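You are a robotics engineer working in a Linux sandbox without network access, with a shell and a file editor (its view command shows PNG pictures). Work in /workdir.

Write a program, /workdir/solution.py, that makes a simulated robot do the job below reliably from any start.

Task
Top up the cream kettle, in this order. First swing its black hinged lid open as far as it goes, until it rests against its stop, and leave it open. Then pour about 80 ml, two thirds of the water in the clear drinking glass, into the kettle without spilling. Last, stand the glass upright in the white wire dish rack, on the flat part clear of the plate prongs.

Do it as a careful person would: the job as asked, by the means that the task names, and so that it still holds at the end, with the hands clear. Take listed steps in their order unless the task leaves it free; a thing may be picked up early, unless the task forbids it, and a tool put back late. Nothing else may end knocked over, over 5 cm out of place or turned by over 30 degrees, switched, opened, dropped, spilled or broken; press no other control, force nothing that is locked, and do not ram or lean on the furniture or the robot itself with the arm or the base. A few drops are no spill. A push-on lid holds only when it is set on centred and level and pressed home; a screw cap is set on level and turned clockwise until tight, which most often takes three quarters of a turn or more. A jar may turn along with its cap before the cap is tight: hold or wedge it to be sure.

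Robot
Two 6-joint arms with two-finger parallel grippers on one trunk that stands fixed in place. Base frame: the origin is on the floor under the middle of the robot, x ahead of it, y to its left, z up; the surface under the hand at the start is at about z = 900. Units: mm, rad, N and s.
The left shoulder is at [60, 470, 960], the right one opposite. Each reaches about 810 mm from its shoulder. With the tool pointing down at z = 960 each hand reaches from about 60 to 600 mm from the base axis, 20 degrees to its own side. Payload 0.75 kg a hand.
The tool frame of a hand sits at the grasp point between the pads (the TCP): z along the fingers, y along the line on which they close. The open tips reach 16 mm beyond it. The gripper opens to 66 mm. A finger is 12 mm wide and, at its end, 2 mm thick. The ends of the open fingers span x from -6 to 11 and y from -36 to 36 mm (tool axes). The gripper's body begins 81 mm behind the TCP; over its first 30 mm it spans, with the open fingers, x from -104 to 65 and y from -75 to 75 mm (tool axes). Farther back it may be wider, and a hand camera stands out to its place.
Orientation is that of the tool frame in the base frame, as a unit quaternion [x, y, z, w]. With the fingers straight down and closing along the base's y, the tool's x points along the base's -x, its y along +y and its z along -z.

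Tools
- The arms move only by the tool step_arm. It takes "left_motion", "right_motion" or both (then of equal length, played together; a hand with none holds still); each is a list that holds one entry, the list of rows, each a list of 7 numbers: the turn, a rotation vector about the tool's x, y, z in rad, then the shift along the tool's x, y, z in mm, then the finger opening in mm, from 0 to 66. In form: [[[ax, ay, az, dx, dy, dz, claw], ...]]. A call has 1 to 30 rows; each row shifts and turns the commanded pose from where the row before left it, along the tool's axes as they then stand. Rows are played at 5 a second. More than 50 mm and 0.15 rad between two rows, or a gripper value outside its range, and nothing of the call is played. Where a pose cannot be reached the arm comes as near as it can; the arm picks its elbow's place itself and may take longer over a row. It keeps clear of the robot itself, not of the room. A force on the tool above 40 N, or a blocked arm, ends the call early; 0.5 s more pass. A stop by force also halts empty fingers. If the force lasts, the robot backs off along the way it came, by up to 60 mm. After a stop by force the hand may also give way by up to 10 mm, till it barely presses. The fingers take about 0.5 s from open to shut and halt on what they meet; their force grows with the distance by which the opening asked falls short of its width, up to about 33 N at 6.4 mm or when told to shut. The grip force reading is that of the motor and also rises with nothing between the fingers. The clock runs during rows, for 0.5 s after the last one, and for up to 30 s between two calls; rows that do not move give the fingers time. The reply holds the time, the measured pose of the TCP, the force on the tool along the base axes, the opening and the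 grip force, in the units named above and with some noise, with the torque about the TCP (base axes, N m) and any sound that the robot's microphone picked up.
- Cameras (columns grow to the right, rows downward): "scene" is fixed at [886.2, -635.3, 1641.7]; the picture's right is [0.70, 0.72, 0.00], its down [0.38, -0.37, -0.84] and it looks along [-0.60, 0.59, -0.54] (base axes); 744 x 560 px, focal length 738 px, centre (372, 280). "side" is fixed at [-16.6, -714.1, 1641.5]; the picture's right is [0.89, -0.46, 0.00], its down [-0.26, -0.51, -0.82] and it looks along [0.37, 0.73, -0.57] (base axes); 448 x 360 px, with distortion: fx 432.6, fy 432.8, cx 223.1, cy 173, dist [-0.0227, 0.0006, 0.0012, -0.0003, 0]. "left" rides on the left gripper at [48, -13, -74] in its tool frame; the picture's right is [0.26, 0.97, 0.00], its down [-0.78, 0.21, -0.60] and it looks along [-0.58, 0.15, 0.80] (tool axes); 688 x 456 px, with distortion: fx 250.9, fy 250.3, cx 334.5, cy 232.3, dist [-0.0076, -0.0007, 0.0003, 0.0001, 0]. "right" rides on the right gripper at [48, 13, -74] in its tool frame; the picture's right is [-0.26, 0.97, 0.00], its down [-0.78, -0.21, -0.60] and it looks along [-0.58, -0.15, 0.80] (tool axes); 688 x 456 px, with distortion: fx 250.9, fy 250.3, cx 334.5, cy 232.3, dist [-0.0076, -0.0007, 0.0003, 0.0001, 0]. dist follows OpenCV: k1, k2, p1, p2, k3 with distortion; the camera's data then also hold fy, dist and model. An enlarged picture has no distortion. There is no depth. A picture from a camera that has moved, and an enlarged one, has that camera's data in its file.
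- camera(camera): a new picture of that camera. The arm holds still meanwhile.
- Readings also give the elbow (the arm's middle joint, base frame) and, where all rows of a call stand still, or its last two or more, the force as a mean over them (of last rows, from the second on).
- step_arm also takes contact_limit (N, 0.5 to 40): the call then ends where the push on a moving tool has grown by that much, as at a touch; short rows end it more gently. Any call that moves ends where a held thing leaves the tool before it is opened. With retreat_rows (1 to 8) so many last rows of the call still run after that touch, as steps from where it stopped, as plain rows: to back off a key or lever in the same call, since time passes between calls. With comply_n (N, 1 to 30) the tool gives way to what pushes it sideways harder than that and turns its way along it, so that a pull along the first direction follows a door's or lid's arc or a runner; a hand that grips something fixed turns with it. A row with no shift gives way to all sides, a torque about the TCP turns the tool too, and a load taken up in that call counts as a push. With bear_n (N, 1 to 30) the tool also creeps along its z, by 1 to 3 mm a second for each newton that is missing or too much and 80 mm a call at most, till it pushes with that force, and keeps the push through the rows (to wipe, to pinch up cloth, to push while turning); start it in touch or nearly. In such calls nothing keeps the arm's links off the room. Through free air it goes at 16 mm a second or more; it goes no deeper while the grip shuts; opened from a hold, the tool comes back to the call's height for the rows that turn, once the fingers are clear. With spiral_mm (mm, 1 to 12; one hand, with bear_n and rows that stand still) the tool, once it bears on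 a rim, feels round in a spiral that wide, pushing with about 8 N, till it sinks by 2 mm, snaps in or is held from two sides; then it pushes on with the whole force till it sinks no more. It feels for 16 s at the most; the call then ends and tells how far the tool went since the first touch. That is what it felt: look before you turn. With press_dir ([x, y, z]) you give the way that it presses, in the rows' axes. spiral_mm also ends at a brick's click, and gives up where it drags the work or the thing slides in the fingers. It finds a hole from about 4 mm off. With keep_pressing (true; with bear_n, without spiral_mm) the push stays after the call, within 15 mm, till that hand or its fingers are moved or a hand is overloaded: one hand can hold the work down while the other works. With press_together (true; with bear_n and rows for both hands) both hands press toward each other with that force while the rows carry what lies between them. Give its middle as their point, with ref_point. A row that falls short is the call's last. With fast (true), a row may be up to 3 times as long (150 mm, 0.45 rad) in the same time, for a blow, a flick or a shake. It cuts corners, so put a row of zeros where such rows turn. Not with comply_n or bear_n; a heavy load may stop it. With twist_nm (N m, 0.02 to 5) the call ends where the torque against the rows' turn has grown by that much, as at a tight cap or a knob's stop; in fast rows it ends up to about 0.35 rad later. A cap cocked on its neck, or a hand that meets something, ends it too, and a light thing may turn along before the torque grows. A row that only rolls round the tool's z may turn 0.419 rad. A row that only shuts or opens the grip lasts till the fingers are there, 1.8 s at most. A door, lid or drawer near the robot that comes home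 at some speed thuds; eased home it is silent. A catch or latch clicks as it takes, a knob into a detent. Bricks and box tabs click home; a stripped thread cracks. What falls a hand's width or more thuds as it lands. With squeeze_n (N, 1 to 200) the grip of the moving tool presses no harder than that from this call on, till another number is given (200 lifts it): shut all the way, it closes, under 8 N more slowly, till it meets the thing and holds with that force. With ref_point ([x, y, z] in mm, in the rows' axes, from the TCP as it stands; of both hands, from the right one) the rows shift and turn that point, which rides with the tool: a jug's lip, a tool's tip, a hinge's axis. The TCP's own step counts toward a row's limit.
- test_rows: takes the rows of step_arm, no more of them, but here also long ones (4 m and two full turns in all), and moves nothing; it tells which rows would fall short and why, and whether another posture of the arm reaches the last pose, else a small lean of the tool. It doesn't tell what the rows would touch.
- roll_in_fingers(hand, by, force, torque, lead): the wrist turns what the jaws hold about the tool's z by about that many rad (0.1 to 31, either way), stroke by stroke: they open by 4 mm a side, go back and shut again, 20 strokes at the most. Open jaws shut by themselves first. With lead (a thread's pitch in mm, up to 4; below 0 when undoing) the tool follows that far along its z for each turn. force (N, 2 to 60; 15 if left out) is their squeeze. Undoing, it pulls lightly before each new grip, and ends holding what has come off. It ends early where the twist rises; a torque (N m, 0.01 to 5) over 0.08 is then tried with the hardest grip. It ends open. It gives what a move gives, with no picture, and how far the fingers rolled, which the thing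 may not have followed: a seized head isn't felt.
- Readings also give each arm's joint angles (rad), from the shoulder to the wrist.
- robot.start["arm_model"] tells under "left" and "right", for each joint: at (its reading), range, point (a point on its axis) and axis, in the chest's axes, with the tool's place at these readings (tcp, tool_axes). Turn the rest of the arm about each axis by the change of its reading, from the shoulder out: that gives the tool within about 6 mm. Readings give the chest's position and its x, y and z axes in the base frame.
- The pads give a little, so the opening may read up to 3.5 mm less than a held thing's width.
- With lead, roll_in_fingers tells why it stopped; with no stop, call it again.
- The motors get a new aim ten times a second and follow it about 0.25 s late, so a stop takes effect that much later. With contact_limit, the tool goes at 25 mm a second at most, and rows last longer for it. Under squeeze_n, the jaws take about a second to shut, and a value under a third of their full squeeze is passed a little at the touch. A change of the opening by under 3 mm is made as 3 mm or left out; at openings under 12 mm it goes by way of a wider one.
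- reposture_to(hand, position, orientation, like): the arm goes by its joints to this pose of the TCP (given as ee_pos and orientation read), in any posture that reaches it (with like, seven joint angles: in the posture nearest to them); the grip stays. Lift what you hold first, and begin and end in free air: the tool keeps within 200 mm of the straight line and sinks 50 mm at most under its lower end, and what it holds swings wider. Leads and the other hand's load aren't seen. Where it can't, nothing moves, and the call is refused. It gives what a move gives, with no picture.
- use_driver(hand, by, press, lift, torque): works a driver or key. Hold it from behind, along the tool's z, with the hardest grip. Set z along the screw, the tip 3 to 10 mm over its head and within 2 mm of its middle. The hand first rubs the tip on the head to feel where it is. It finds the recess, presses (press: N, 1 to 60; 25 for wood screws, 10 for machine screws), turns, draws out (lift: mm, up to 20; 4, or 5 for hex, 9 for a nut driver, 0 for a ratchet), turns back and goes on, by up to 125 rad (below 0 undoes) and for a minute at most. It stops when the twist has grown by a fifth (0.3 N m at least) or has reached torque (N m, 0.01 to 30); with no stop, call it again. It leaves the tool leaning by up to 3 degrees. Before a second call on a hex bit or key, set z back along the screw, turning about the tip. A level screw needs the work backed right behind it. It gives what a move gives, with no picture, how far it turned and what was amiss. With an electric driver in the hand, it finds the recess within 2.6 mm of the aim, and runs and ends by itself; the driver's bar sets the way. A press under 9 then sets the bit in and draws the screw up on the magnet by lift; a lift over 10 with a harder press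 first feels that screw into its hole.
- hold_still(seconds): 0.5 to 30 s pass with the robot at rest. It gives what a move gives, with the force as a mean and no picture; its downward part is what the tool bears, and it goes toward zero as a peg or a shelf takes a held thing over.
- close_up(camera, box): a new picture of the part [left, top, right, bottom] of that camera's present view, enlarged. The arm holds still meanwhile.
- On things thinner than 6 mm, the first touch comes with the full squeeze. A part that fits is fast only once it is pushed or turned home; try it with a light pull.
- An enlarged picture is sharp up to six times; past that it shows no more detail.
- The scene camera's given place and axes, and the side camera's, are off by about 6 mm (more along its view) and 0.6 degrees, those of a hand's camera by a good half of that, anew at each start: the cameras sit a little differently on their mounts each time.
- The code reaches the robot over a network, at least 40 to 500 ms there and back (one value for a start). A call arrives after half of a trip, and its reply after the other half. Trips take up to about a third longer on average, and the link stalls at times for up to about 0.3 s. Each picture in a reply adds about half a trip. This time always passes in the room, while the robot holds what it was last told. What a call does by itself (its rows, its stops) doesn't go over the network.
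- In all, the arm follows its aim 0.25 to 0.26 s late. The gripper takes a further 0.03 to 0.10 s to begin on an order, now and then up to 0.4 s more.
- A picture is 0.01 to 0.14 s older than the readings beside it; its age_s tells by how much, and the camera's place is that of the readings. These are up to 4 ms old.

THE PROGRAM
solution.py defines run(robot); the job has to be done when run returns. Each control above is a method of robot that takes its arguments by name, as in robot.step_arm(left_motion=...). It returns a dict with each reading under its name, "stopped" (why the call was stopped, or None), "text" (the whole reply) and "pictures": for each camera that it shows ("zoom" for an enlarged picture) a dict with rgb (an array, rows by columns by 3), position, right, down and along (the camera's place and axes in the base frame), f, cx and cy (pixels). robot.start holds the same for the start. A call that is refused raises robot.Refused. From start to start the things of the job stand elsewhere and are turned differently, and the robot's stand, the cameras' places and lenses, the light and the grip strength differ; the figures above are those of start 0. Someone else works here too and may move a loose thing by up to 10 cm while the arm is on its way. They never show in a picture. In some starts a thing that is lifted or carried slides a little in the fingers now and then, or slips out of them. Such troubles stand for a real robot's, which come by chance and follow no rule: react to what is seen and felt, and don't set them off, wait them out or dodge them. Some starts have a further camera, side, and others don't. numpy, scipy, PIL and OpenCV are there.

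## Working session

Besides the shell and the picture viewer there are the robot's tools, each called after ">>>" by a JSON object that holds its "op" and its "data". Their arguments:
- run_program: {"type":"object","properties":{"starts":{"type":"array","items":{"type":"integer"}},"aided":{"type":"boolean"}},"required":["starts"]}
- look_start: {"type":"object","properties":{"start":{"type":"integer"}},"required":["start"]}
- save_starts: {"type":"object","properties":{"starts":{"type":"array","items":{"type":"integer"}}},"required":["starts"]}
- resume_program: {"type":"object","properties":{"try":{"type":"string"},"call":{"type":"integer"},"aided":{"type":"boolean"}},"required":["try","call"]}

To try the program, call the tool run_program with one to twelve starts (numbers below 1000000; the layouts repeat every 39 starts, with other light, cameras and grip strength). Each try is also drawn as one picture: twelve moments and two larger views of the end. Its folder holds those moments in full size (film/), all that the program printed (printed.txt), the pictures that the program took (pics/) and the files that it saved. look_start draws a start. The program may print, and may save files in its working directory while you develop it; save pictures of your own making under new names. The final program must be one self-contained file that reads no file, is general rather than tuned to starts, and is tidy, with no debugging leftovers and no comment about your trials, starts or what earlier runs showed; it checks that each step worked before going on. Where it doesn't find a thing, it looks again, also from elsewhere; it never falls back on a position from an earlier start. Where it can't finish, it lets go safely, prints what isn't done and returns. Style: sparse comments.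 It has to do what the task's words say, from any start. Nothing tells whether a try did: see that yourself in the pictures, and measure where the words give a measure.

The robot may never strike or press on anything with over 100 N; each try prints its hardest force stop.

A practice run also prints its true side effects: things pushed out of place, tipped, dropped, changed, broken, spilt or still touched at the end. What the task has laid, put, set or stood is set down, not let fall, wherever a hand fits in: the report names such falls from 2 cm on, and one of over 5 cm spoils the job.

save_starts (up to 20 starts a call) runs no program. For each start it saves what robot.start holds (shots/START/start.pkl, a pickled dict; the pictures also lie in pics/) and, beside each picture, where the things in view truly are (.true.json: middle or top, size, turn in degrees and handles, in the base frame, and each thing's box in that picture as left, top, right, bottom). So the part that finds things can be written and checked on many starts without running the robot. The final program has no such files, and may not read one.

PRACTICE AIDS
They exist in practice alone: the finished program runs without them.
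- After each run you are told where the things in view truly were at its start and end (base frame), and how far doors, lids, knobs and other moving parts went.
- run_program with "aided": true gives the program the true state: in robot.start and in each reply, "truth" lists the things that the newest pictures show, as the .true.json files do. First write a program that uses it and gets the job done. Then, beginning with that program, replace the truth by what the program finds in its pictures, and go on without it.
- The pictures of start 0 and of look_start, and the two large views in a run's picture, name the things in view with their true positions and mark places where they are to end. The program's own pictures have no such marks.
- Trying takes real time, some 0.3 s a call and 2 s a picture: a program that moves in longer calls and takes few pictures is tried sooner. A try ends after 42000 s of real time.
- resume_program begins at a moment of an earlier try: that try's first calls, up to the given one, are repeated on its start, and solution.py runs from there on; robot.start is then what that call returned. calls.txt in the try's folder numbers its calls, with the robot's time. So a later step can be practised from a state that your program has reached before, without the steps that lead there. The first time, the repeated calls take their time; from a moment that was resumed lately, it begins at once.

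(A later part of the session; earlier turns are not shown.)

```bash
cd /workdir && cat src/7_job.py
```

```text
# ---------------------------------------------------------------- the job

THINGS = ("rack", "kettle", "lid", "glass", "fingers")
WANTED_ML, WANTED_SHARE, LEEWAY_ML = 80.0, 2 / 3, 15.0
PIVOT, SLIDE = np.r_[rad([1, 4, 0]), 0, 0, 0], np.r_[rad([0.7, 6, 0]), 3, 0.5, 14]  # how the glass may move in the fingers
SEARCH_POSTURES = [("left", [-0.71, -0.43, 1.29, 0.12, 1.9, -0.1]), ("right", [0.77, -0.35, 1.26, 0.09, 1.75, -0.15]),
                   ("left", [-0.9, -0.1, 0.95, 0.1, 1.9, 0.3]), ("left", [-0.3, -0.35, 1.2, 0, 1.9, -0.3]),
                   ("right", [1.1, -0.1, 0.95, 0, 1.85, 0])]


class Job(Rig):
    def __init__(self, robot):
        super().__init__(robot)
        self.fixed = [camera for camera in ("scene", "side") if camera in robot.start["pictures"]]
        self.votes, self.spots = 0, []  # where the counter is bare, and where the glass may be set down
        self.doubts = set()  # what has to be searched for before the job goes on
        self.full = None  # the water in the glass before any was poured

    # ------------------------------------------------------------ looking

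    def observe(self, view, names=THINGS):
        """Take in a picture; returns the things that it shows where they were thought to be."""
        world = self.world
        present = world.known | {"body"} | ({"fingers"} if view.camera in self.arms and view.camera != world.hand else set())
        names = [name for name in names if name in present]
        if view.camera in self.arms:
            world.loosen(view.camera, 0.06 * SPREADS[view.camera])
        while names:
            fitted, shares = world.fitted(view, names)
            names = [name for name in shares if shares[name] > ENOUGH[name]]
            if len(names) == len(shares):
                self.world = fitted
                break
        return names

    def middle(self, name):
        if name == "held":
            return place(self.tool(self.world.hand) @ self.world.load(), 56 * EZ[None])[0]
        return self.world.pose(name)[:3, 3] + {"kettle": 140, "glass": 56, "rack": 60}[name] * EZ

    def close_up(self, camera, name):
        return self.shoot(camera, self.middle(name), {"kettle": 190, "rack": 260}.get(name, 80))

    def look_from(self, side, name, roll=0.0):
        """Bring a hand's camera over a thing; returns the picture, or None if it can't get there."""
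        distance, pitch = (150, 58) if name == "glass" else (240, 42)
        point = self.middle(name)
        q = plan_lookout(self.world, side, self.arms[side].q, point, distance, rad(pitch), roll)
        if q is None:
            return None
        self.travel(side, q)
        return self.shoot(side)

    def still_there(self, name, side):
        """Whether the hand's camera or a fixed one shows the thing at its known place."""
        if name in self.observe(self.shoot(side)):
            return True
        return any(name in self.observe(self.close_up(camera, name)) for camera in self.fixed)

    def check_kettle(self, side):
        if not self.still_there("kettle", side):
            self.doubts.add("kettle")
            raise Trouble("the kettle is not where it was")

    def search_views(self, missing):
        """Lists of pictures of the counter from ever more places, enlarged where the glass may be."""
        views = [self.shoot("scene")]
        self.world.reset("scene")
        self.observe(views[0])
        for side, posture in SEARCH_POSTURES:
            if side != self.world.hand:
                self.park(OTHER[side])
                self.travel(side, np.array(posture))
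                views = views[:1] + views[1:][-1:] + [self.shoot(side)]
                self.observe(views[-1])
                yield views
                for view in views[-1], views[0]:
                    for spot in likely_spots(self.world, view, "glass", 0, 2) if missing == ["glass"] else []:
                        yield [self.shoot(camera, spot + 56 * EZ, 110) for camera in (side, "scene")]

    def find(self, *names):
        """Search the counter for things."""
        missing = list(names)
        self.world.known -= {*names, *(["lid"] if "kettle" in names else [])}
        if "glass" in names:
            self.world.floor = COUNTER
        for views in self.search_views(missing):
            for name in list(missing):
                for turn in rad([0, 180, 90, 270]) if name == "rack" else [0]:
                    world = located(self.world, views, "body" if name == "kettle" else name, turn)
                    if world is not None:
                        self.world = world
                        missing.remove(name)
                        break
            if not missing:
                break
        else:
            raise Trouble("could not find the " + " and the ".join(missing))
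        if "kettle" in names:
            self.study_kettle(views[-1:])
        self.doubts -= set(names)

    def study_kettle(self, views):
        """Look at the kettle from both sides to tell where its handle is and how its lid stands."""
        for side in self.arms:
            if side != self.world.hand:
                self.park(OTHER[side])
                for roll in (0.5, -0.5):
                    view = self.look_from(side, "kettle", roll)
                    if view is not None:
                        self.observe(view, ["rack", "body", "glass", "fingers"])
                        views.append(view)
        views.append(self.close_up("scene", "kettle"))
        self.world["kettle"][2] = best_angle(self.world, views, "kettle", rad(np.arange(0, 360, 5)), ["ends"])
        self.world.loosen("kettle", [0.5, 0.5, 0.06])
        for view in views[::-1]:
            self.observe(view, ["kettle"])
        self.read_lid(views)
        self.chart(views)

    def read_lid(self, views):
        self.world.reset("lid", best_angle(self.world, views, "lid", rad(np.arange(0, 91, 3)), ["lid"]), [0.03])
        for view in views:
            self.observe(view, ["lid"])
        angle = self.world["lid"][0]
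        self.world.reset("lid", np.clip(angle, 0, LID_OPEN if angle > rad(15) else rad(1.5)))  # a low lid drops shut

    def inspect_glass(self, side):
        """Look at the glass from above, searching for it if it is gone; returns the views that show it."""
        for _ in range(3):
            if "glass" not in self.world.known:
                self.find("glass")
            self.world.loosen("glass", [2, 2])
            for eye in (side, OTHER[side]):
                self.park(OTHER[eye])
                whole = self.look_from(eye, "glass")
                if whole is not None:
                    self.observe(whole)
                    near, far = (self.close_up(camera, "glass") for camera in (eye, "scene"))
                    if self.observe(near, ["glass"]):
                        views = [near, far] if self.observe(far, ["glass"]) else [near]
                        self.chart([whole, *map(self.shoot, self.fixed)])
                        self.park(OTHER[side])
                        return views
                    break
            self.world.known.discard("glass")
        raise Trouble("could not get a clear view of the glass")

    def chart(self, views):
        self.votes = np.clip(self.votes, -2, 2) + sum(bare_votes(self.world, view) for view in views)
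        self.spots = bare_spots(self.world, self.votes)

    def water(self):
        """How much water the standing glass holds."""
        readings = []
        for _ in range(3):
            readings += [water_level(self.world, view) for view in self.inspect_glass("left")]
            level, clarity = max(readings, key=lambda reading: reading[1])
            if clarity > 0.3:
                return volume_below(np.mean([z for z, c in readings if c > 0.6 * clarity and abs(z - level) < 4]) * EZ, 0)
        raise Trouble("could not see the water in the glass")

    # ------------------------------------------------------------ handling

    def park(self, side):
        arm = self.arms[side]
        if side != self.world.hand and self.miss(side, arm.home) > 20:
            self.travel(side, arm.home)

    def back_off(self, side, distance):
        self.glide(side, [self.tool(side) @ shift(-distance * EZ)], 2 * SLOW)

    def reach(self, side, pose, within=1.2):
        self.glide(side, [pose], SLOW)
        self.settle(side, pose, within)

    def press_on(self, side, direction, limit):
        """Move in short steps until something stops the tool; returns whether it did."""
        start = self.tool(side)
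        gone = 0.0
        for sent in np.arange(4, limit + 1, 4.0):
            self.glide(side, [shift(sent * direction) @ start], SLOW, False)
            before, gone = gone, (self.tool(side) - start)[:3, 3] @ direction
            if gone - before < 1.8 and sent - gone > 4.5:
                return True
        return False

    # ------------------------------------------------------------ the lid

    def open_lid(self):
        if not self.lid_is_open():
            self.doubts.add("lid")
            self.swing_lid()
            self.review_lid()
            if not self.lid_is_open():
                raise Trouble("the lid did not stay open")

    def lid_is_open(self):
        return self.world["lid"][0] > LID_OPEN - rad(7)

    def review_lid(self):
        for side in ("right", "left"):
            self.park(side)
            self.grip(side, OPEN)
        self.world.known.discard("lid")
        self.world.loosen("kettle", [3, 3, 0.04])
        views = [self.close_up("scene", "kettle"), self.look_from("left", "kettle")]
        views = [view for view in views if view is not None]
        if sum("kettle" in self.observe(view) for view in views):
            self.read_lid(views)
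        else:
            self.find("kettle")
        self.doubts -= {"kettle", "lid"}

    def swing_lid(self):
        """One hand holds the kettle down by its rim while the other takes the knob over."""
        plan = plan_opening(self.world)[1]
        if plan is None:
            raise Trouble("the knob is out of reach")
        side, grip, share, rest = plan
        helper, arm = OTHER[side], self.arms[side]

        def over_rim(height):
            return shift(height * EZ) @ self.world.pose("kettle") @ rest

        def at_knob(angle, back=0):
            return knob_path(self.world, grip, share, angle) @ shift(-back * EZ)

        self.park(side)
        arm.claw, self.arms[helper].claw = KNOB_GAP, 0.0
        self.travel(helper, self.world.joints(helper, over_rim(60)))
        self.check_kettle(helper)
        try:
            self.reach(helper, over_rim(12))
            shut = self.world["lid"][0]
            self.travel(side, self.world.joints(side, at_knob(shut, 90)))
            self.check_kettle(side)
            if not self.press_on(helper, -EZ, 36):
                raise Trouble("the rim was not felt")
            self.bear(helper, self.arms[helper].q, -np.outer([10, 14, 18, 22, 22], EZ))
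            self.world.loosen("kettle", [1.5, 1.5, 0.015])
            self.reach(side, at_knob(shut, 35))
            self.check_kettle(side)
            try:
                self.reach(side, at_knob(shut), 2)
                self.relax(side)
                if not 18 < self.grip(side, 0.0) < 27:
                    raise Trouble("the fingers missed the knob")
                self.pull_knob(side, at_knob, shut)
            finally:
                self.relax(side)
                self.grip(side, 38.0)
                self.back_off(side, 60)
        finally:
            self.relax(helper)
            self.glide(helper, [shift(30 * EZ) @ self.tool(helper)], SLOW)
            self.park(side)

    def pull_knob(self, side, at_knob, shut):
        arm = self.arms[side]

        def swung():
            x, _, z = place(inv(self.world.pose("kettle")) @ self.tool(side), 6 * EZ[None])[0] - HINGE
            return np.arctan2(z, -x)

        def check():
            if arm.opening < 14:
                raise Trouble("the knob slipped out of the fingers")

        start, q = swung(), arm.q
        upward = self.world.pose("kettle")[:3, :3] @ unit([0.2, 0, 1])
        for pull in np.arange(7, 33, 2.5):
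            self.bear(side, q, [pull * upward] * 2)
            check()
            if swung() - start > rad(4):
                break
        else:
            raise Trouble("the lid's catch does not give")
        self.relax(side)
        angle = shut + swung() - start
        for sent in rad([25, 45, 60, 70, 76, 79, 82, 85, 88, 91, 94]):
            if sent > angle:
                self.glide(side, at_knob(np.linspace(angle, sent, 4)[1:]), SLOW, False)
                check()
                before, angle = angle, shut + swung() - start
                self.world.reset("lid", min(angle, LID_OPEN))
                if angle > rad(77) and angle - before < rad(1.3):
                    break
        self.world.reset("lid", LID_OPEN)

    # ------------------------------------------------------------ the glass

    def take(self, side, grips):
        """Pick the glass up with the best of these grips."""
        arm, doubted = self.arms[side], None
        for _ in range(6):
            self.inspect_glass(side)
            self.check_kettle(side)
            spot = self.world.pose("glass")[:3, 3]
            plan = plan_take(self.world, side, spot, grips)[1]
            if plan is None:
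                raise Trouble(f"the {side} hand can't reach the glass")
            grip, stand = plan

            def at_glass(back):
                return shift(self.world.pose("glass")[:3, 3] - spot) @ stand @ grip @ shift(-back * EZ)

            # Where the low view is no good, a second look from above that finds the glass unmoved has to do.
            trusted = doubted is not None and norm(spot - doubted) < 4
            arm.claw = OPEN
            self.travel(side, self.world.joints(side, at_glass(100)))
            for back in (50, 0):
                if not self.still_there("glass", side) and not trusted:
                    doubted = spot
                    break
                self.reach(side, at_glass(back), 1.2 if back else 2)
            else:
                if self.lift(side, at_glass(0), grip):
                    self.check_kettle(side)
                    return
            self.glide(side, [at_glass(100)], 2 * SLOW)
        raise Trouble("could not pick up the glass")

    def lift(self, side, pose, grip):
        """Close the fingers on the glass and raise it; if it does not come along as gripped, let it stand."""
        world = self.world
        if self.miss(side, world.joints(side, pose)) > 4:
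            return False
        self.relax(side)
        if 50 < self.grip(side, 0.0) < 62:
            world.hand, world.grip, self.arms[side].payload = side, inv(grip), 0.25
            world.reset("held")
            world.known.discard("glass")
            self.glide(side, [shift(35 * EZ) @ pose], SLOW)
            if self.check_hold(side) < 10:
                return True
            self.press_on(side, -EZ, 65)
        self.drop_hold(side)
        return False

    def drop_hold(self, side):
        """Open the fingers; the glass is taken to stand below where it was held."""
        world, arm = self.world, self.arms[side]
        if world.hand == side:
            world.reset("glass", self.middle("held")[:2], [3, 3])
            world.known.discard("held")
            world.hand, world.grip, arm.payload = None, None, 0.0
            world.floor = COUNTER + RACK_FLOOR * (abs(self.place_in_rack()) < RACK_RAILS[0][:2]).all()
        self.relax(side)
        self.grip(side, OPEN)

    def place_in_rack(self):
        return (inv(self.world.pose("rack")) @ self.world.pose("glass"))[:2, 3]

    def check_hold(self, side):
        """See how the glass now lies in the fingers; returns how far it has slid since it was gripped."""
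        if self.arms[side].opening < 45:
            raise Trouble("the glass slipped out of the fingers")
        self.world.loosen("held", SPREADS["held"])
        views = [self.close_up(camera, "held") for camera in self.fixed] + [self.shoot(side)]
        trials = [held_in(self.world, views, 0.15)]
        for spread, bonus in ((PIVOT, 0.12), (SLIDE, 0)):
            loose = self.world.copy()
            loose.loosen("held", spread)
            trials += [held_in(loose, views[k:] + views[:k], bonus) for k in range(len(views))]
        self.world = max(trials, key=lambda trial: trial[0])[1]
        return norm(self.world["held"][3:])

    def carry(self, side, pose):
        """Bring the held glass to a pose; once it is up, see that it has not slid before taking it over anything."""
        load = self.world.load()
        way = self.route(side, self.world.joints(side, pose @ inv(load)))
        self.go(side, way[:12], CARRY)
        self.check_hold(side)
        if norm((self.world.load() - load)[:3, 3]) > 8:
            self.travel(side, self.world.joints(side, pose @ inv(self.world.load())))
        else:
            self.go(side, way[12:], CARRY)

    def stand_glass(self, side, path, retreat):
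        """Lower the glass along poses of it, the last of which is just above the floor, and let go of it."""
        def tools():
            return path() @ inv(self.world.load())

        self.carry(side, path()[0])
        self.check_hold(side)
        self.observe(self.shoot(side))
        try:
            self.glide(side, tools(), 1.5 * SLOW)
            self.check_hold(side)
            self.settle(side, tools()[-1])
            if not self.press_on(side, -EZ, 55):
                raise Trouble("the glass found nothing to stand on")
        except Trouble:
            above = tools()[tools()[:, 2, 3] > self.tool(side)[2, 3]]
            if len(above) and self.arms[side].opening > 45:
                self.glide(side, above[::-1], SLOW)
            raise
        self.drop_hold(side)
        self.back_off(side, retreat)

    def set_down(self, side, next_user=()):
        """Stand the glass on the counter, where the next hand can take it."""
        grips = [(0, inv(self.world.load()))]
        spot = plan_spot(self.world, self.spots, [(side, grips), *next_user])[1]
        if spot is None:
            spot = plan_spot(self.world, self.spots, [(side, grips)])[1]
        if spot is None:
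            raise Trouble("no place to stand the glass")
        stand = plan_take(self.world, side, spot, grips)[1][1]
        self.stand_glass(side, lambda: shift(np.array([[45], [10]]) * EZ) @ stand, 95)

    def fetch(self, purpose, sides):
        """Pick the glass up with the hand that suits the purpose best, passing it on if that hand can't reach it."""
        if "glass" not in self.world.known:
            self.inspect_glass("left")
        world, spot = self.world, self.world.pose("glass")[:3, 3]
        grips = {side: grip_options(world, side, purpose) for side in sides}
        cost, side, relay = cheapest([(plan_take(world, side, spot, grips[side])[0] + 3 * (side == "right"), side, None) for side in sides])
        for user in sides:
            if grips[user] and cheapest(grips[user])[0] + 20 < cost:
                for mover in SHOULDER:
                    extra, plan = plan_take(world, mover, spot, CARRY_GRIPS)
                    if plan is not None:
                        users = [(mover, [(0, plan[0])]), (user, grips[user])]
                        total = 10 + 0.5 * extra + plan_spot(world, self.spots, users)[0]
                        cost, side, relay = cheapest([(cost, side, relay), (total, user, users[0])])
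        if cost == np.inf:
            self.doubts.add("kettle")
            raise Trouble("no arm can bring the glass there")
        if relay is not None:
            self.take(*relay)
            self.set_down(relay[0], [(side, grips[side])])
        self.take(side, grips[side])
        return side

    def top_up(self):
        self.open_lid()
        left = self.water()
        self.full = self.full or left
        keep = self.full - (WANTED_ML + WANTED_SHARE * self.full) / 2
        if left > keep + LEEWAY_ML:
            motion = pouring_tilts(left, keep)
            side = self.fetch(motion, list(SHOULDER))
            self.pour(side, *motion)
            self.set_down(side, [("left", grip_options(self.world, "left", "rack"))])
            left = self.water()
        print(f"Poured {self.full - left:.0f} of {self.full:.0f} ml.")
        if left > keep + LEEWAY_ML:
            raise Trouble("too little water ran out")

    def pour(self, side, onset, tilts):
        pour = cheapest(plan_pour(self.world, side, self.world.load(), onset, tilts))[1]
        if pour is None:
            raise Trouble("no way to tilt the glass over the kettle")

        def tools(tilts):
            return pour_path(self.world, pour, tilts, onset) @ inv(self.world.load())

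        def check():
            if self.check_hold(side) > 14:
                raise Trouble("the glass has slid in the fingers")
            self.check_kettle(side)

        lean = np.linspace(0, tilts[0], 8)
        self.carry(side, pour_path(self.world, pour, lean, onset)[0])
        check()
        try:
            self.glide(side, tools(lean), CARRY)
            check()
            self.settle(side, tools(tilts)[0], 2.5)
            self.follow(side, self.world.joints(side, tools(tilts[1:])))
        finally:
            if self.arms[side].opening > 45:
                now = np.arccos(min((self.tool(side) @ self.world.load())[2, 2], 1))
                self.glide(side, tools(np.linspace(now, 0, 8)[1:]), CARRY)

    def rack_glass(self):
        if self.world.floor == COUNTER:
            self.fetch("rack", ["left"])
            berth = cheapest(plan_berth(self.world, self.world.load()))[1]
            if berth is None:
                raise Trouble("no way into the rack")
            self.stand_glass("left", lambda: rack_path(self.world, berth, np.array([130, 100, 70, 40, 10.0])), 55)
        self.world.loosen("glass", [3, 3])
        if not self.still_there("glass", "left"):
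            self.inspect_glass("left")
        self.park("left")
        if self.world.floor == COUNTER or self.place_in_rack()[0] > -GLASS_R.max():
            raise Trouble("the glass does not stand on the flat part of the rack")

    # ------------------------------------------------------------ the whole job

    def survey(self):
        views = {camera: self.view(camera, picture) for camera, picture in self.robot.start["pictures"].items()}
        for side in self.arms:
            self.observe(views[side], ["fingers"])
        self.find("rack", "kettle", "glass")
        self.chart([views[camera] for camera in self.fixed])

    def regroup(self):
        """After a mishap: see where things are, stand the glass down if it is still held, and clear the hands."""
        side = self.world.hand
        if side is not None and self.grip(side, 0.0) < 45:
            self.glide(side, [shift(40 * EZ) @ self.tool(side)], SLOW)
            self.drop_hold(side)
            self.park(side)
        if "kettle" in self.doubts:
            self.find("kettle")
        if self.world.hand is not None:
            self.set_down(side)
        if "lid" in self.doubts:
            self.review_lid()
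        for side in self.arms:
            self.park(side)

    def persist(self, step, tries=6):
        """Repeat a step until it has worked; returns whether it did."""
        for attempt in range(tries):
            try:
                if attempt:
                    self.regroup()
                step()
                return True
            except (Trouble, self.robot.Refused) as trouble:
                print("Setback:", trouble)
        return False


def run(robot):
    job = Job(robot)
    steps = [("find the kettle, the glass and the rack", job.survey), ("open the kettle's lid", job.open_lid),
             ("pour the water", job.top_up), ("stand the glass in the rack", job.rack_glass)]
    while steps and job.persist(steps[0][1]):
        steps.pop(0)
    if steps:
        job.doubts.clear()
        job.persist(job.regroup, 2)
        print("Not done:", "; ".join(name for name, _ in steps))
```

```bash
cd /workdir && cat src/1_core.py src/6_rig.py
```

```text
"""Top up the kettle: open its lid, pour two thirds of the glass into it, stand the glass in the rack.

Wire models of the kettle, the glass, the rack and the fingers are fitted to the pictures. One filter
keeps their places together with the errors of the arms and cameras. Units are mm, rad and ml.
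"""
import itertools
from contextlib import suppress
from copy import deepcopy

import cv2
import numpy as np
from scipy.ndimage import binary_erosion, distance_transform_edt, label, maximum_filter
from scipy.spatial.transform import Rotation

rad = np.radians
COUNTER = 900.0
EX, EY, EZ = np.eye(3)


class Trouble(Exception):
    """A step could not be finished."""


class Stopped(Trouble):
    """The robot ended a move early."""


# ---------------------------------------------------------------- geometry

def norm(v):
    return np.linalg.norm(v, axis=-1)


def unit(v):
    v = np.asarray(v, float)
    return v / np.maximum(norm(v), 1e-9)[..., None]


def wrap(angle):
    return (angle + np.pi) % (2 * np.pi) - np.pi


def vec(*parts):
    return np.stack(np.broadcast_arrays(*parts), -1).astype(float)


def grid(*axes):
    return np.stack(np.meshgrid(*axes, indexing="ij"), -1).reshape(-1, len(axes))


def spin(axis, angle):
    """Poses turned about the x, y or z axis."""
    angle = np.asarray(angle, float)
    i, j = (axis + 1) % 3, (axis + 2) % 3
    T = np.zeros(angle.shape + (4, 4))
    T[..., axis, axis] = T[..., 3, 3] = 1
    T[..., i, i] = T[..., j, j] = np.cos(angle)
    T[..., j, i] = np.sin(angle)
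    T[..., i, j] = -np.sin(angle)
    return T


def shift(t):
    t = np.asarray(t, float)
    T = np.zeros(t.shape[:-1] + (4, 4)) + np.eye(4)
    T[..., :3, 3] = t
    return T


def twist(v):
    """Poses from a rotation vector and a shift."""
    v = np.asarray(v, float)
    T = shift(v[..., 3:])
    T[..., :3, :3] = Rotation.from_rotvec(v[..., :3].reshape(-1, 3)).as_matrix().reshape(T.shape[:-2] + (3, 3))
    return T


def untwist(T):
    turn = Rotation.from_matrix(T[..., :3, :3].reshape(-1, 3, 3)).as_rotvec()
    return np.concatenate([turn.reshape(T.shape[:-2] + (3,)), T[..., :3, 3]], -1)


inv = np.linalg.inv


def place(T, points):
    return points @ np.swapaxes(T[..., :3, :3], -1, -2) + T[..., None, :3, 3]


def aim(point, heading, pitch, roll=0.0):
    """Tool pose with the fingers on a compass heading, pitched down from level."""
    return shift(point) @ spin(2, heading) @ spin(1, np.pi / 2 + np.asarray(pitch)) @ spin(2, roll)


def bearing(v):
    return np.arctan2(v[..., 1], v[..., 0])


def compass(angle):
    return vec(np.cos(angle), np.sin(angle), 0)


# ---------------------------------------------------------------- arm kinematics

SHOULDER = {"left": np.array([60.0, 470, 960]), "right": np.array([60.0, -470, 960])}
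OTHER = {"left": "right", "right": "left"}
JOINT_LOW = np.array([-2.0, -1.6, 0.45, -2.8, 0.22, -2.8])
JOINT_HIGH = np.array([2.0, 1.13, 2.8, 2.8, 2.08, 2.8])
UPPER_ARM, FOREARM, HAND, ELBOW_KINK = 306.0, 300.0, 200.0, 0.196


def links(side, q):
    """Elbow, wrist centre and tool pose for joint angles."""
    q = np.moveaxis(q, -1, 0)
    base = shift(SHOULDER[side]) @ spin(2, q[0])
    elbow = base @ spin(1, q[1] + ELBOW_KINK) @ shift(UPPER_ARM * EZ)
    wrist = elbow @ spin(1, q[2] - ELBOW_KINK) @ shift(FOREARM * EZ)
    tool = wrist @ spin(2, q[3]) @ spin(1, q[4]) @ spin(2, q[5]) @ shift(HAND * EZ)
    return elbow[..., :3, 3], wrist[..., :3, 3], tool


def forward(side, q):
    return links(side, q)[2]


def inverse(side, T):
    """Joint angles with the elbow up and the wrist bent forward; out of reach, the elbow is straight."""
    w = T[..., :3, 3] - HAND * T[..., :3, 2] - SHOULDER[side]
    yaw = bearing(w)
    bend = np.arccos(np.clip((norm(w) ** 2 - UPPER_ARM ** 2 - FOREARM ** 2) / (2 * UPPER_ARM * FOREARM), -1, 1))
    lean = np.arctan2(norm(w[..., :2]), w[..., 2]) - np.arctan2(FOREARM * np.sin(bend), UPPER_ARM + FOREARM * np.cos(bend))
    M = spin(1, -lean - bend) @ spin(2, -yaw) @ T
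    return vec(yaw, lean - ELBOW_KINK, bend + ELBOW_KINK, np.arctan2(M[..., 1, 2], M[..., 0, 2]),
               np.arccos(np.clip(M[..., 2, 2], -1, 1)), np.arctan2(M[..., 2, 1], -M[..., 2, 0]))


def joint_room(q):
    return np.minimum(q - JOINT_LOW, JOINT_HIGH - q).min(-1)


# ---------------------------------------------------------------- driving the robot

FREE, CARRY, SLOW = 30.0, 20.0, 7.0  # paces in mm a row
GIVE = rad([0.4, 0.33, 0.23, 1.25, 0.75, 1.0])  # of the joints, per N m
SAG = 0.4  # the share of the arm's weight that its motors don't make up for
SLACK, SLACK_UNDER_LOAD = rad([0.13, 0.52, 0.35, 0.12, 0.13, 0.12]), rad([0, 0.06, 0, 0, 0, 0])


class Arm:
    """Readings and command of one arm. Its joints sag and stick, so the command has to lead them."""

    def __init__(self, side, reply):
        self.side, self.claw = side, OPEN
        self.read(reply)
        self.command, self.in_step = self.pose, False
        self.mount = inv(self.pose) @ camera_pose(reply["pictures"][side])
        self.home = self.q
        self.trim, self.slack, self.payload = np.zeros(6), SLACK, 0.0

    def read(self, reply):
        self.angles, self.opening = reply[self.side + "_joint angles"], reply[self.side + "_gripper_width"]
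        self.pose = shift(reply[self.side + "_ee_pos"])
        self.pose[:3, :3] = Rotation.from_quat(reply[self.side + "_orientation"]).as_matrix()
        self.q = inverse(self.side, self.pose)

    def lead(self, q, push=0.0, force=(0, 0, 0)):
        """The command that brings the joints to q when they move in the directions `push`, and bears with a force."""
        elbow, wrist, tool = links(self.side, q + np.vstack([np.zeros(6), 1e-3 * np.eye(6)]))
        hand, tip = place(tool, np.array([[-10, 0, -120.0]]))[:, 0], tool[:, :3, 3]
        energy = 9.8 * (elbow + 0.9 * wrist + 1.1 * hand + self.payload * tip)[:, 2]
        weight, effort = energy[1:] - energy[0], (tip[1:] - tip[0]) @ force
        friction = push * (self.slack + SLACK_UNDER_LOAD * abs(weight))
        return forward(self.side, q + self.trim + GIVE * (effort + SAG * weight) + friction)

    def learn(self, error, push):
        self.trim = np.clip(self.trim + 0.5 * error, -0.03, 0.03)
        self.slack = np.clip(self.slack + 0.3 * error * push, 0.3 * SLACK, 2.5 * SLACK)


class Rig:
    """The robot together with what is known of its surroundings."""

    def __init__(self, robot):
        self.robot, self.world = robot, World()
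        self.arms = {side: Arm(side, robot.start) for side in SHOULDER}

    def read(self, reply):
        for arm in self.arms.values():
            arm.read(reply)
        return reply

    def tool(self, side):
        return self.world.tool(side, self.arms[side].q)

    def load(self, side):
        return self.world.load() if self.world.hand == side else None

    def play(self, side, commands):
        arm, rows = self.arms[side], []
        if not arm.in_step:
            self.resync(side)
        for command in commands:
            step = untwist(inv(arm.command) @ command)
            way = between(arm.command, command, 2 + int(max(norm(step[:3]) / 0.14, norm(step[3:]) / 45)))
            rows += [[*map(float, row), arm.claw] for row in untwist(inv(way[:-1]) @ way[1:])]
            arm.command = command
        for k in range(0, len(rows), 30):
            reply = self.read(self.robot.step_arm(**{side + "_motion": [rows[k:k + 30]]}))
            if reply["stopped"]:
                for each in self.arms.values():
                    each.command, each.in_step = each.pose, False
                raise Stopped(f"the {side} arm was stopped ({reply['stopped']})")

    def follow(self, side, path):
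        """Play joint angles, one set a row; returns the directions in which the joints last moved."""
        arm, commands = self.arms[side], []
        last, push = arm.q, np.zeros(6)
        for q in path:
            last, push = q, np.clip(push + (q - last) / rad(0.15), -1, 1)
            commands.append(arm.lead(q, push))
        self.play(side, commands)
        if self.miss(side, last) > 35:
            arm.command, arm.in_step = arm.pose, False
            raise Trouble(f"the {side} arm did not get where it was sent")
        return push

    def go(self, side, path, pace, learn=True):
        """Follow joint angles; a stop with the elbow nearly straight may be mere friction, so the move is taken up again."""
        arm, path = self.arms[side], np.atleast_2d(path)
        for tries_left in (3, 2, 1, 0):
            try:
                return self.sweep(side, np.vstack([arm.q, path]), pace, learn)
            except Stopped:
                if not tries_left or arm.q[2] > STRETCHED - rad(8):
                    raise
                path, pace = path[min(norm(path - arm.q).argmin() + 1, len(path) - 1):], min(pace / 2, SLOW)

    def sweep(self, side, path, pace, learn):
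        """Play a joint path, starting and ending softly."""
        arm = self.arms[side]
        poses = forward(side, path)
        steps = untwist(inv(poses[:-1]) @ poses[1:])
        length = np.r_[0, np.cumsum(np.maximum(norm(steps[:, 3:]), 260 * norm(steps[:, :3])) + 1e-6)]
        parts = int(np.ceil(1.5 * length[-1] / pace / 26))
        t = np.linspace(0, 1, 2 + int(1.5 * length[-1] / pace / parts))[1:]
        for k in range(parts):
            along = (k + np.r_[t * t * (3 - 2 * t), 1, 1]) / parts * length[-1]
            push = self.follow(side, vec(*[np.interp(along, length, c) for c in path.T]))
        error = path[-1] - arm.q
        if abs(error).max() > rad(2):
            arm.in_step = arm.in_step and not learn
        elif learn:
            arm.learn(error, push)

    def miss(self, side, q):
        error = untwist(inv(self.arms[side].pose) @ forward(side, q))
        return max(norm(error[3:]), 150 * norm(error[:3]))

    def glide(self, side, poses, pace, learn=True):
        """Move the tool straight from one true pose to the next."""
        self.go(side, self.world.joints(side, chain([self.tool(side), *poses], 5, between)[1:]), pace, learn)

    def settle(self, side, pose, within=1.2):
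        q = self.world.joints(side, pose)
        for _ in range(5):
            if self.miss(side, q) > within:
                self.go(side, q, SLOW)

    def resync(self, side):
        """Rows build on the robot's own last command; this makes it known again."""
        arm = self.arms[side]
        arm.trim, arm.in_step = np.zeros(6), True
        command = arm.lead(arm.q)
        with suppress(self.robot.Refused):
            self.read(self.robot.reposture_to(hand=side, position=command[:3, 3].tolist(), like=arm.angles,
                                              orientation=Rotation.from_matrix(command[:3, :3]).as_quat().tolist()))
            arm.command = command

    def route(self, side, goal):
        arm = self.arms[side]
        route = plan_route(self.world, side, arm.q, goal, arm.opening, self.load(side), self.arms[OTHER[side]])
        if route is None:
            raise Trouble(f"no free way for the {side} arm")
        return route

    def travel(self, side, goal):
        """Go to a posture through free air."""
        self.go(side, self.route(side, goal), FREE if self.world.hand != side else CARRY)
        if not self.arms[side].in_step:
            self.go(side, goal, SLOW)

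    def bear(self, side, q, forces):
        """Push from the posture q, with one force a row."""
        self.play(side, [self.arms[side].lead(q, force=force) for force in forces])

    def relax(self, side):
        self.bear(side, self.arms[side].q, np.zeros((2, 3)))

    def grip(self, side, claw):
        arm = self.arms[side]
        arm.claw = claw
        self.play(side, [arm.command if arm.in_step else arm.lead(arm.q)] * 5)
        return arm.opening

    def view(self, camera, picture):
        joints = {side: arm.q for side, arm in self.arms.items()}
        if camera in self.arms:
            joints[camera] = inverse(camera, camera_pose(picture) @ inv(self.arms[camera].mount))
        return View(camera, picture, joints, {side: arm.opening for side, arm in self.arms.items()})

    def shoot(self, camera, point=None, radius=None):
        """A new view, enlarged round a point if one is given."""
        if point is None:
            return self.view(camera, self.robot.camera(camera=camera)["pictures"][camera])
        whole = dict(self.robot.start["pictures"][camera])
        size = np.array(whole["rgb"].shape[1::-1])
        if camera in self.arms:
            eye = self.tool(camera) @ self.arms[camera].mount @ twist(self.world[camera + " lens"])
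        else:
            eye = camera_pose(whole) @ twist(self.world[camera])
        p = place(inv(eye), np.array([point]))[0]
        half = size * np.clip(whole["f"] * radius / max(p[2], 1) / size[1], 1 / 12, 1 / 2)
        middle = np.clip([whole["cx"], whole["cy"]] + whole["f"] * p[:2] / max(p[2], 1), half, size - half)
        box = [int(round(v)) for v in (*(middle - half), *(middle + half))]
        return self.view(camera, self.robot.close_up(camera=camera, box=box)["pictures"]["zoom"])
```

```bash
cd /workdir && cat src/2_shapes.py; cat dev/spy.py; cat dev/lg.py dev/res.py
```

```text
# ---------------------------------------------------------------- shapes
# Kettle frame: on the counter under its axis, x toward the handle. Rack frame: flat part at x < 0.

KETTLE_Z = np.array([0, 25, 110, 185, 196.0])
KETTLE_R = np.array([79, 78.5, 69.2, 60.4, 60])
KETTLE_TOP, KETTLE_MOUTH = 196.0, 54.0
HANDLE = np.array([[64, 0, 176], [99, 0, 179], [116, 0, 169], [122, 0, 156], [125, 0, 110], [127.5, 0, 66],
                   [116, 0, 45], [84, 0, 37.0]])
SWITCH = np.array([[70, -85, 22.0]])
SPOUT = np.array([[-45, 35, 197], [-57, 20, 197], [-75, 5, 197], [-75, -5, 197], [-57, -20, 197], [-45, -35, 197.0]])
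SPOUT_RIM = np.array([-57, 21, 197.0])
HINGE = np.array([61.5, 0, 199])
KNOB = np.array([-13, 0, 222.0])
LID_R, LID_CUT, LID_OPEN = 58.7, -43.5, rad(82)

GLASS_Z = np.array([0, 5, 12, 22, 30, 40, 50, 60, 70, 85, 100, 112.0])
GLASS_R = np.array([24.5, 26, 25, 22.8, 23.5, 26, 28, 29.2, 29.6, 29.6, 29.3, 28.8])
GLASS_H, RIM_R, WALL, GLASS_FLOOR = 112.0, 28.1, 1.8, 12.0

RACK_RAILS = [(157, 207, 126, 6), (155, 205, 77, 4), (151.6, 201.5, 26, 5)]
RACK_WIRES = [-175, -145, -95, -65, -35, -5, 25, 55, 85, 115, 145, 175]
RACK_SPINES = [-87.6, -2.7, 100]
RACK_FLOOR, PRONG_TOP = 27.5, 96.0

BRIGHT_LINE, DARK_LINE, STEP, ANY_STEP = range(4)


def marks(points, along, kind, width=0.0, bright=0.0):
    """Rows of point, tangent, direction of the brighter side, kind and line width."""
    n = len(points)
    return np.column_stack([points, np.broadcast_to(unit(along), (n, 3)), np.broadcast_to(bright, (n, 3)),
                            np.full(n, kind), np.full(n, width)])


def moved(T, m):
    R = T[:3, :3].T
    return np.column_stack([place(T, m[:, :3]), m[:, 3:6] @ R, m[:, 6:9] @ R, m[:, 9:]])


def line(a, b, n, *style):
    return marks(np.linspace(a, b, n), np.subtract(b, a), *style)


def ring(r, z, angles, kind, width=0.0, outward=0.0, upward=0.0):
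    c, s = np.cos(angles), np.sin(angles)
    return marks(vec(r * c, r * s, z), vec(-s, c, 0), kind, width, vec(outward * c, outward * s, upward))


def flanks(eye, r, z, kind, width=0.0):
    """The two outlines of a turned body as seen from the eye."""
    slope = np.gradient(r, z)
    cosine = (r + slope * (eye[2] - z)) / max(norm(eye[:2]), 1)
    sides = []
    for sign in (1, -1):
        a = bearing(eye) + sign * np.arccos(np.clip(cosine, -1, 1))
        c, s = np.cos(a), np.sin(a)
        sides.append(marks(vec(r * c, r * s, z), vec(slope * c, slope * s, 1), kind, width)[abs(cosine) < 0.9])
    return np.vstack(sides)


def polyline(corners, n):
    t = np.linspace(0, len(corners) - 1, n)
    return vec(*[np.interp(t, range(len(corners)), c) for c in corners.T])


def lid_pose(angle):
    return shift(HINGE) @ spin(1, angle) @ shift(-HINGE)


def kettle_body_marks(eye):
    around = rad(np.arange(0, 360, 6))
    near = around[np.cos(around - bearing(eye)) > 0.15]
    z = np.arange(25, 186, 7.0)
    return np.vstack([ring(78.9, 15.2, near, STEP, upward=1), ring(78.9, 2.6, near, STEP, upward=-1),
                      flanks(eye, np.interp(z, KETTLE_Z, KETTLE_R), z, ANY_STEP),
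                      ring(59.4, 191, near[abs(near - np.pi) > 0.8], STEP, upward=-1)])


def handle_marks(eye):
    centre = polyline(HANDLE, 26)[1:-1]
    along = np.gradient(centre, axis=0)
    out = unit(np.cross(along, eye - centre))
    clear = abs((unit(along) * unit(eye - centre)).sum(1)) < 0.85
    return np.vstack([marks(centre + 11.5 * s * out, along, STEP, 0, s * out)[clear] for s in (1, -1)])


def spout_marks():
    edge = polyline(SPOUT, 14)
    along = np.gradient(edge, axis=0)
    return marks(edge, along, STEP, 0, np.cross(along, EZ))


def lid_marks(eye, raised):
    around = rad(np.r_[20:140:5, 225:345:5])
    if not raised:
        return ring(LID_R, 198.7, around[np.cos(around - bearing(eye)) < 0.15], STEP, outward=1)
    return np.vstack([ring(LID_R, 199, around, STEP, outward=1),
                      line([LID_CUT, -34, 200], [LID_CUT, 34, 200], 14, STEP, 0, -EX)])


def glass_marks(eye):
    z = np.arange(36, 108, 3.0)
    around = rad(np.arange(0, 360, 5))
    near = around[np.cos(around - bearing(eye)) > 0.3]
    return np.vstack([ring(RIM_R, GLASS_H - 0.8, around, DARK_LINE, 1.6),
                      flanks(eye, np.interp(z, GLASS_Z, GLASS_R) - 0.6, z, DARK_LINE, 1.2),
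                      ring(GLASS_R[0], 0.5, near, ANY_STEP)])


def foot_marks(eye):
    z = np.arange(3, 35, 1.5)
    return flanks(eye, np.interp(z, GLASS_Z, GLASS_R) + 0.3, z, ANY_STEP)


def rack_marks():
    parts = []
    for (a, b, z, d), s in itertools.product(RACK_RAILS, (1, -1)):
        parts += [line([s * a, -180, z], [s * a, 180, z], 20, BRIGHT_LINE, d),
                  line([-130, s * b, z], [130, s * b, z], 14, BRIGHT_LINE, d)]
    for y in RACK_WIRES:
        parts.append(line([-135, y, 26], [135, y, 26], 8, BRIGHT_LINE, 3))
        parts += [line([s * 152, y, 45], [s * 155, y, 112], 3, BRIGHT_LINE, 3) for s in (1, -1)]
        if -100 < y < 120:
            parts.append(line([25, y, 93.6], [75, y, 93.6], 3, BRIGHT_LINE, 3))
    return np.vstack(parts + [line([x, -190, 22], [x, 190, 22], 14, BRIGHT_LINE, 3.5) for x in RACK_SPINES])


RACK_MARKS = rack_marks()

# One finger in the tool frame, y counted from its pad: the ends of its inner edge, its outer edge and its tip.
FINGER_EDGES = np.array([[-1.78, -0.17, 14.4], [-15.77, 3.69, -25], [8.46, 2.65, 13.1], [15.58, 15.9, -20],
                         [-0.75, -0.21, 15.17], [6.05, -0.08, 15.51]])
FINGER_HULL = np.array([[-2, 0, 16], [11, 0, 16], [11, 2.5, 16], [-28, 5, -50], [-28, 28, -50], [31, 5, -47],
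                        [34, 5, -60], [34, 29, -60], [31, 29, -45], [-25, 5, -76], [-25, 29, -76], [30, 5, -76]])


def both_fingers(points, opening):
    return [(points + [0, opening / 2, 0]) * [1, s, 1] for s in (1, -1)]


def finger_marks(opening):
    parts = []
    for s, (a, b, c, d, e, f) in zip((1, -1), both_fingers(FINGER_EDGES, opening)):
        parts += [line(a, b, 20, STEP, 0, -s * EY), line(c, d, 20, STEP, 0, EX + s * EY), line(e, f, 6, STEP, 0, EZ)]
    return np.vstack(parts)


def hand_balls(side, opening):
    """The hand as balls (x, y, z, radius) in the tool frame; the first six are the finger ends."""
    tips = [[4, 1, 10, 6], [3, 2, 0, 8], [3, 4, -11, 10]]
    roots = [[x * k, y, z, r] for y, z, r, k in ((9, -24, 11, 9), (14, -40, 13, 14), (16, -56, 14, 17), (16, -70, 14, 14))
             for x in (-1, 1.1)]
    balls = [[x, s * (y + opening / 2), z, r] for part in (tips, roots) for x, y, z, r in part for s in (1, -1)]
    balls += [[x, y, -90, 18] for x in (-10, 10) for y in (-64, -42, -20, 0, 20, 42, 64)]
    lens = -13 if side == "left" else 13
    balls += [[55, lens, -84, 14], [33, lens, -87, 10], [-12, 0, -112, 32], [-50, 0, -122, 18]]
    balls += [[x, y, z, 22] for x, z in ((-96, -113), (-78, -122)) for y in (-9, 9)]
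    return np.array(balls + [[0, 0, z, 36] for z in (-145, -175, -205)], float)


GLASS_BALLS = np.array([[(r - 5) * np.cos(a), (r - 5) * np.sin(a), z, 6]
                        for z, r in ((5, 26), (25, 24), (45, 27), (60, 29.5), (75, 29.6), (90, 29.6), (107, 29))
                        for a in rad(np.arange(0, 360, 45))])


def arm_balls(side, q, opening, load=None):
    """Centres and radii of the balls that cover an arm, and the glass that it holds at the pose `load`."""
    elbow, wrist, tool = links(side, q)
    balls = hand_balls(side, opening)
    if load is not None:
        balls = np.vstack([balls, np.column_stack([place(load, GLASS_BALLS[:, :3]), GLASS_BALLS[:, 3]])])
    t = np.linspace(0, 1, 8)[:, None]
    centres = [place(tool, balls[:, :3]), wrist[..., None, :] + t * (elbow - wrist)[..., None, :],
               elbow[..., None, :] + t[1:6] * (SHOULDER[side] - elbow)[..., None, :]]
    return np.concatenate(centres, -2), np.r_[balls[:, 3], np.full(13, 38.0)]


def outside(*gaps):
    """Signed distance to a box-like solid from the gaps along its axes."""
    gaps = np.stack(np.broadcast_arrays(*gaps), -1)
    return norm(np.maximum(gaps, 0)) + np.minimum(gaps.max(-1), 0)


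def kettle_distance(p):
    x, y, z = np.moveaxis(p, -1, 0)
    body = outside(np.hypot(x, y) - np.interp(z, KETTLE_Z, KETTLE_R), z - KETTLE_TOP - 1)
    spout = outside(np.hypot(x + 62, y) - 20, abs(z - 180) - 17)
    grip = outside(abs(x - 90) - 38, abs(y) - 1, abs(z - 108) - 71) - 11
    return np.minimum(np.minimum(body, spout), np.minimum(grip, norm(p - SWITCH[0]) - 30))


def lid_distance(p, angle, knob=True):
    p = p - HINGE
    c, s = np.cos(angle), np.sin(angle)
    p = vec(c * p[..., 0] - s * p[..., 2], p[..., 1], s * p[..., 0] + c * p[..., 2]) + HINGE
    r = norm(p[..., :2])
    disc = outside(r - LID_R, LID_CUT - p[..., 0], p[..., 2] - np.interp(r, [0, 30, 59], [208, 206, 201]), 194 - p[..., 2])
    return np.minimum(disc, norm(p - KNOB) - 13) if knob else disc


def glass_distance(p):
    return outside(norm(p[..., :2]) - GLASS_R.max(), p[..., 2] - GLASS_H)


def rack_distance(p):
    x, y, z = np.moveaxis(p, -1, 0)
    fence = outside(abs(outside(abs(x) - 136, abs(y) - 186) - 19) - 5, z - 129)
    prongs = outside(abs(x - 49) - 54, abs(y - 10) - 107, z - PRONG_TOP)
    return np.minimum(np.minimum(fence, prongs), outside(abs(x) - 168, abs(y) - 223, z - RACK_FLOOR))


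# ---------------------------------------------------------------- water

def bore(z):
    return np.interp(z, GLASS_Z, GLASS_R) - WALL


def volume_below(point, tilt):
    """How much of the tilted glass's inside lies lower than a point of it."""
    size = 1.5
    across = np.arange(-30, 30, size) + size / 2
    cells = grid(across, across, np.arange(GLASS_FLOOR + size / 2, GLASS_H, size))
    depth = (cells[norm(cells[:, :2]) < bore(cells[:, 2])] - point) @ [np.sin(tilt), 0, -np.cos(tilt)]
    return np.clip(depth / size + 0.5, 0, 1).sum() * size ** 3 / 1000


TILTS = rad(np.arange(100, 10, -2.0))
CAPACITY = [volume_below([bore(GLASS_H), 0, GLASS_H], tilt) for tilt in TILTS]
WEIR = 0.036  # the flow over the lip in ml a second, per square of the ml above it
ROW_TIME = 0.2


def pouring_tilts(volume, keep):
    """The tilt at which water starts to run, and the tilts, row by row, that leave `keep` in the glass.

    A trickle would cling to the glass and drip off beside the kettle, so the pour is brisk and ends sharply.
    """
    onset = np.interp(volume, CAPACITY, TILTS)
    ready = onset - rad(12)

    def rows(last):
        out = np.linspace(ready + rad(2), last, 1 + int((last - ready) / rad(4)))
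        return np.r_[ready, out, [last] * 3, np.arange(last - rad(8), ready, -rad(8)), ready, ready]

    def kept(last):
        left = volume
        for capacity in np.interp(-rows(last), -TILTS, CAPACITY):
            excess = max(left - capacity, 0)
            left -= excess - excess / (1 + WEIR * excess * ROW_TIME)
        return left

    return onset, rows(min(np.arange(onset, rad(95), rad(0.25)), key=lambda last: abs(kept(last) - keep)))




# ---- development logging
import pickle,time,traceback
np.set_printoptions(precision=1,suppress=True,linewidth=200)
VIEWS=[];LOG=[];OUT=open('log.txt','w')
class Spy:
    def __init__(s,robot): s.r=robot; s.start=robot.start; s.Refused=robot.Refused; s.truth={t['name']:t for t in robot.start.get('truth') or []}; s.n=0; s.calls=0; s.t=0
    def __getattr__(s,k):
        def f(**kw):
            r=getattr(s.r,k)(**kw); s.truth.update({t['name']:t for t in r.get('truth') or []}); s.calls+=1; s.t=r.get('time_s',s.t)
            if k in('camera','close_up'): s.n+=1
            else:
                odd=[l for l in r['text'].split('\n') if l.strip() and not l.startswith(('left_','right_','time_s','chest','truth','left joints','right joints','stops so far'))]
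                if odd: log('REPLY',' | '.join(odd)[:300])
                s.ff={a:r.get(a+'_finger_force') for a in SHOULDER}
                if JOB: LOG.append((s.calls,k,list(kw)[0],{a:(x.command,x.trim,x.slack,r[a+'_ee_pos'],r[a+'_orientation'],r[a+'_wrist_force'],r[a+'_gripper_width']) for a,x in JOB[0].arms.items()},s.truth.get('drinking glass')))
            return r
        return f
SPY=None; JOB=[]
_init=Job.__init__
def init(self,r): _init(self,r); JOB.append(self)
Job.__init__=init
def log(*a): print(f'[{SPY.calls:3d} {SPY.t:4.0f}]',*[f'{x:.2f}' if isinstance(x,float) else x for x in a],file=OUT,flush=True)
def state(job):
    t=SPY.truth; w=job.world; o=[]
    if w.hand or any(20<a.opening<62 for a in job.arms.values()): o+=['F',*SPY.ff.values()]
    if 'kettle' in t and 'kettle lid' in t:
        k=t['kettle']; a=rad(k['yaw']); o+=['K',(w['kettle'][:2]-(np.array(k['centre'][:2])-31*np.array([np.cos(a),np.sin(a)]))).round(),round(np.degrees(wrap(w['kettle'][2]-a))),'lid',t['kettle lid']['now'],round(np.degrees(w['lid'][0]))]
    if 'drinking glass' in t:
        g=t['drinking glass']
        if w.hand: G=job.tool(w.hand)@w.load(); o+=['H',job.middle('held')-g['centre'],'tilt',g['tilt'],round(np.degrees(np.arccos(G[2,2])),1),np.degrees(w['held'][:2]),w['held'][3:]]
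        else: o+=['G',w['glass']-g['centre'][:2],g['centre'],g['tilt']]
    return o
def traced(owner,name,show=lambda r:r):
    f=getattr(owner,name) if owner else globals()[name]
    def g(*a,**k):
        t=time.process_time()
        try: r=f(*a,**k)
        except Trouble as e: log(name,'TROUBLE',e); raise
        if name=='plan_pour' and not a[0].hand or name=='bear' and not np.any(a[3]): return r
        log(name,*[x for x in a if isinstance(x,(str,int))],'->',(a[3][-1],a[0].arms[a[1]].pose[:3,3]) if name=='bear' else show(r),f'cpu {time.process_time()-t:.0f}',*(state(a[0]) if owner and name not in('observe','bear','resync') else [])); return r
    if owner: setattr(owner,name,g)
    else: globals()[name]=g
for n in 'bear find study_kettle read_lid review_lid regroup swing_lid pull_knob press_on water take lift drop_hold check_hold set_down fetch pour rack_glass grip resync'.split(): traced(Job,n)
traced(None,'water_level',lambda r:np.round(r,2).tolist()); traced(None,'bare_spots',len); traced(None,'located',lambda r:r is not None); traced(None,'plan_spot'); traced(None,'plan_opening',lambda r:(round(r[0]),r[1] and r[1][0],r[1] and r[1][2]))
traced(None,'grip_options',lambda r:[round(c) for c,_ in r])
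_shoot=Rig.shoot
def shoot(self,*a):
    v=_shoot(self,*a); v.n=SPY.n; v.zoom=len(a)>1; return v
Rig.shoot=shoot
_obs=Job.observe; _fit=World.fitted
def observe(self,view,names=THINGS):
    before=self.world.copy().__dict__; got=[]
    def fitted(w,*a):
        r=_fit(w,*a); got.append(r[1]); return r
    World.fitted=fitted
    try: r=_obs(self,view,names)
    finally: World.fitted=_fit
    n=getattr(view,'n',0); tag=traceback.extract_stack()[-2].name
    if n: VIEWS.append((n,tag,view.camera,view.joints,view.openings,before,dict(SPY.truth)))
    log('  see',n,view.camera+'*'*getattr(view,'zoom',0),tag,*[f'{k} {x:.2f}'+('' if k in r else '!') for k,x in (got[0] if got else {}).items()]); return r
Job.observe=observe
_held=held_in
def held_in(w,views,score):
    r=_held(w,views,score)
    if score==0.15:
        for v in views: VIEWS.append((v.n,'check_hold',v.camera,v.joints,v.openings,w.copy().__dict__,dict(SPY.truth)))
    return r
_settle=Rig.settle
def settle(self,side,pose,within=1.2):
    n=SPY.calls; _settle(self,side,pose,within)
    if SPY.calls-n>2: log('  settle',side,SPY.calls-n,np.degrees(self.world.joints(side,pose)-self.arms[side].q),np.degrees(self.arms[side].trim),self.arms[side].slack/SLACK)
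Rig.settle=settle
traced(None,'plan_pour',lambda r:[(round(c),round(np.degrees(wrap(p[1]-p[0]))),int(p[2])) for c,p in r[:1]])
_run=run
def run(robot):
    global SPY
    SPY=Spy(robot); t=time.process_time()
    try: _run(SPY)
    finally: pickle.dump((LOG,VIEWS),open('log.pkl','wb')); log('cpu',time.process_time()-t)
import sys,pickle,numpy as np,glob
np.set_printoptions(precision=1,suppress=True,linewidth=220)
ns={}
exec(''.join(open(f).read() for f in sorted(glob.glob('/workdir/src/*.py'))),ns)
globals().update(ns)
run_,side,a,b=sys.argv[1],sys.argv[2],int(sys.argv[3]),int(sys.argv[4])
LOG,V=pickle.load(open(f'/workdir/runs/{run_}/log.pkl','rb'))
for c,k,kw,d,g in LOG:
    if a<=c<=b:
        cmd,trim,slack,p,o,f,w=d[side]
        T=shift(p);T[:3,:3]=Rotation.from_quat(o).as_matrix()
        print(c,kw[:5],'pos',np.array(p),'cmd-pos',cmd[:3,3]-p,'F',np.array(f),'w',w,'q',np.degrees(inverse(side,T)).round(),'dq',np.degrees(inverse(side,cmd)-inverse(side,T)), 'other F',np.array(d[OTHER[side]][5]))
# usage: res.py RUN picture_number experiment.py [NAME=VALUE ...]: solution.py for resume_program
import sys,pickle,glob,base64,re,zlib,numpy as np
run,n,exp=sys.argv[1],int(sys.argv[2]),sys.argv[3]
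LOG,V=pickle.load(open(f'/workdir/runs/{run}/log.pkl','rb'))
w=[v for v in V if v[0]==n][0][5]
call=int(re.search(rf'\[ *(\d+) +\d+\] +see {n} ',open(f'/workdir/runs/{run}/log.txt').read()).group(1))
st=pickle.load(open(f"/workdir/shots/{int(run.split('start')[1])%39}/start.pkl",'rb'))
st={k:v for k,v in st.items() if k.startswith(('left','right','pictures'))}
import json
for c in list(st['pictures']): del st['pictures'][c]
for f in glob.glob(f'/workdir/runs/{run}/pics/000_*.json'):
    if 'true' in f: continue
    import cv2
    p=json.load(open(f)); p['rgb']=cv2.imread(f[:-5]+'.png').shape; st['pictures'][f.split('000_')[1][:-5]]=p
w={k:(v.tolist() if isinstance(v,np.ndarray) else v) for k,v in w.items()}
src=''.join(open(f).read() for f in sorted(glob.glob('/workdir/src/*.py')))+open('/workdir/dev/spy.py').read()
src+=f'''
ST={st!r}
WD={w!r}
{chr(10).join(sys.argv[4:])}
def _run(robot):
    for p in ST['pictures'].values(): p['rgb']=np.zeros(p['rgb'],np.uint8)
    robot.start=ST; job=Job(robot); job.world.__dict__.update({{k:np.array(v) if isinstance(v,list) else v for k,v in WD.items()}})
    job.read(robot.hold_still(seconds=0.5))
    for s,a in job.arms.items():
        a.command=a.pose; a.claw=0.0 if s==job.world.hand or a.opening<3 else a.opening; a.claw=min(a.claw,66.0); a.payload=0.25*(s==job.world.hand)
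    job.spots=[job.world.pose('glass')[:3,3]]
    experiment(job)
'''+open('/workdir/dev/'+exp).read()
open('/workdir/solution.py','w').write(src); print('call',call)
```

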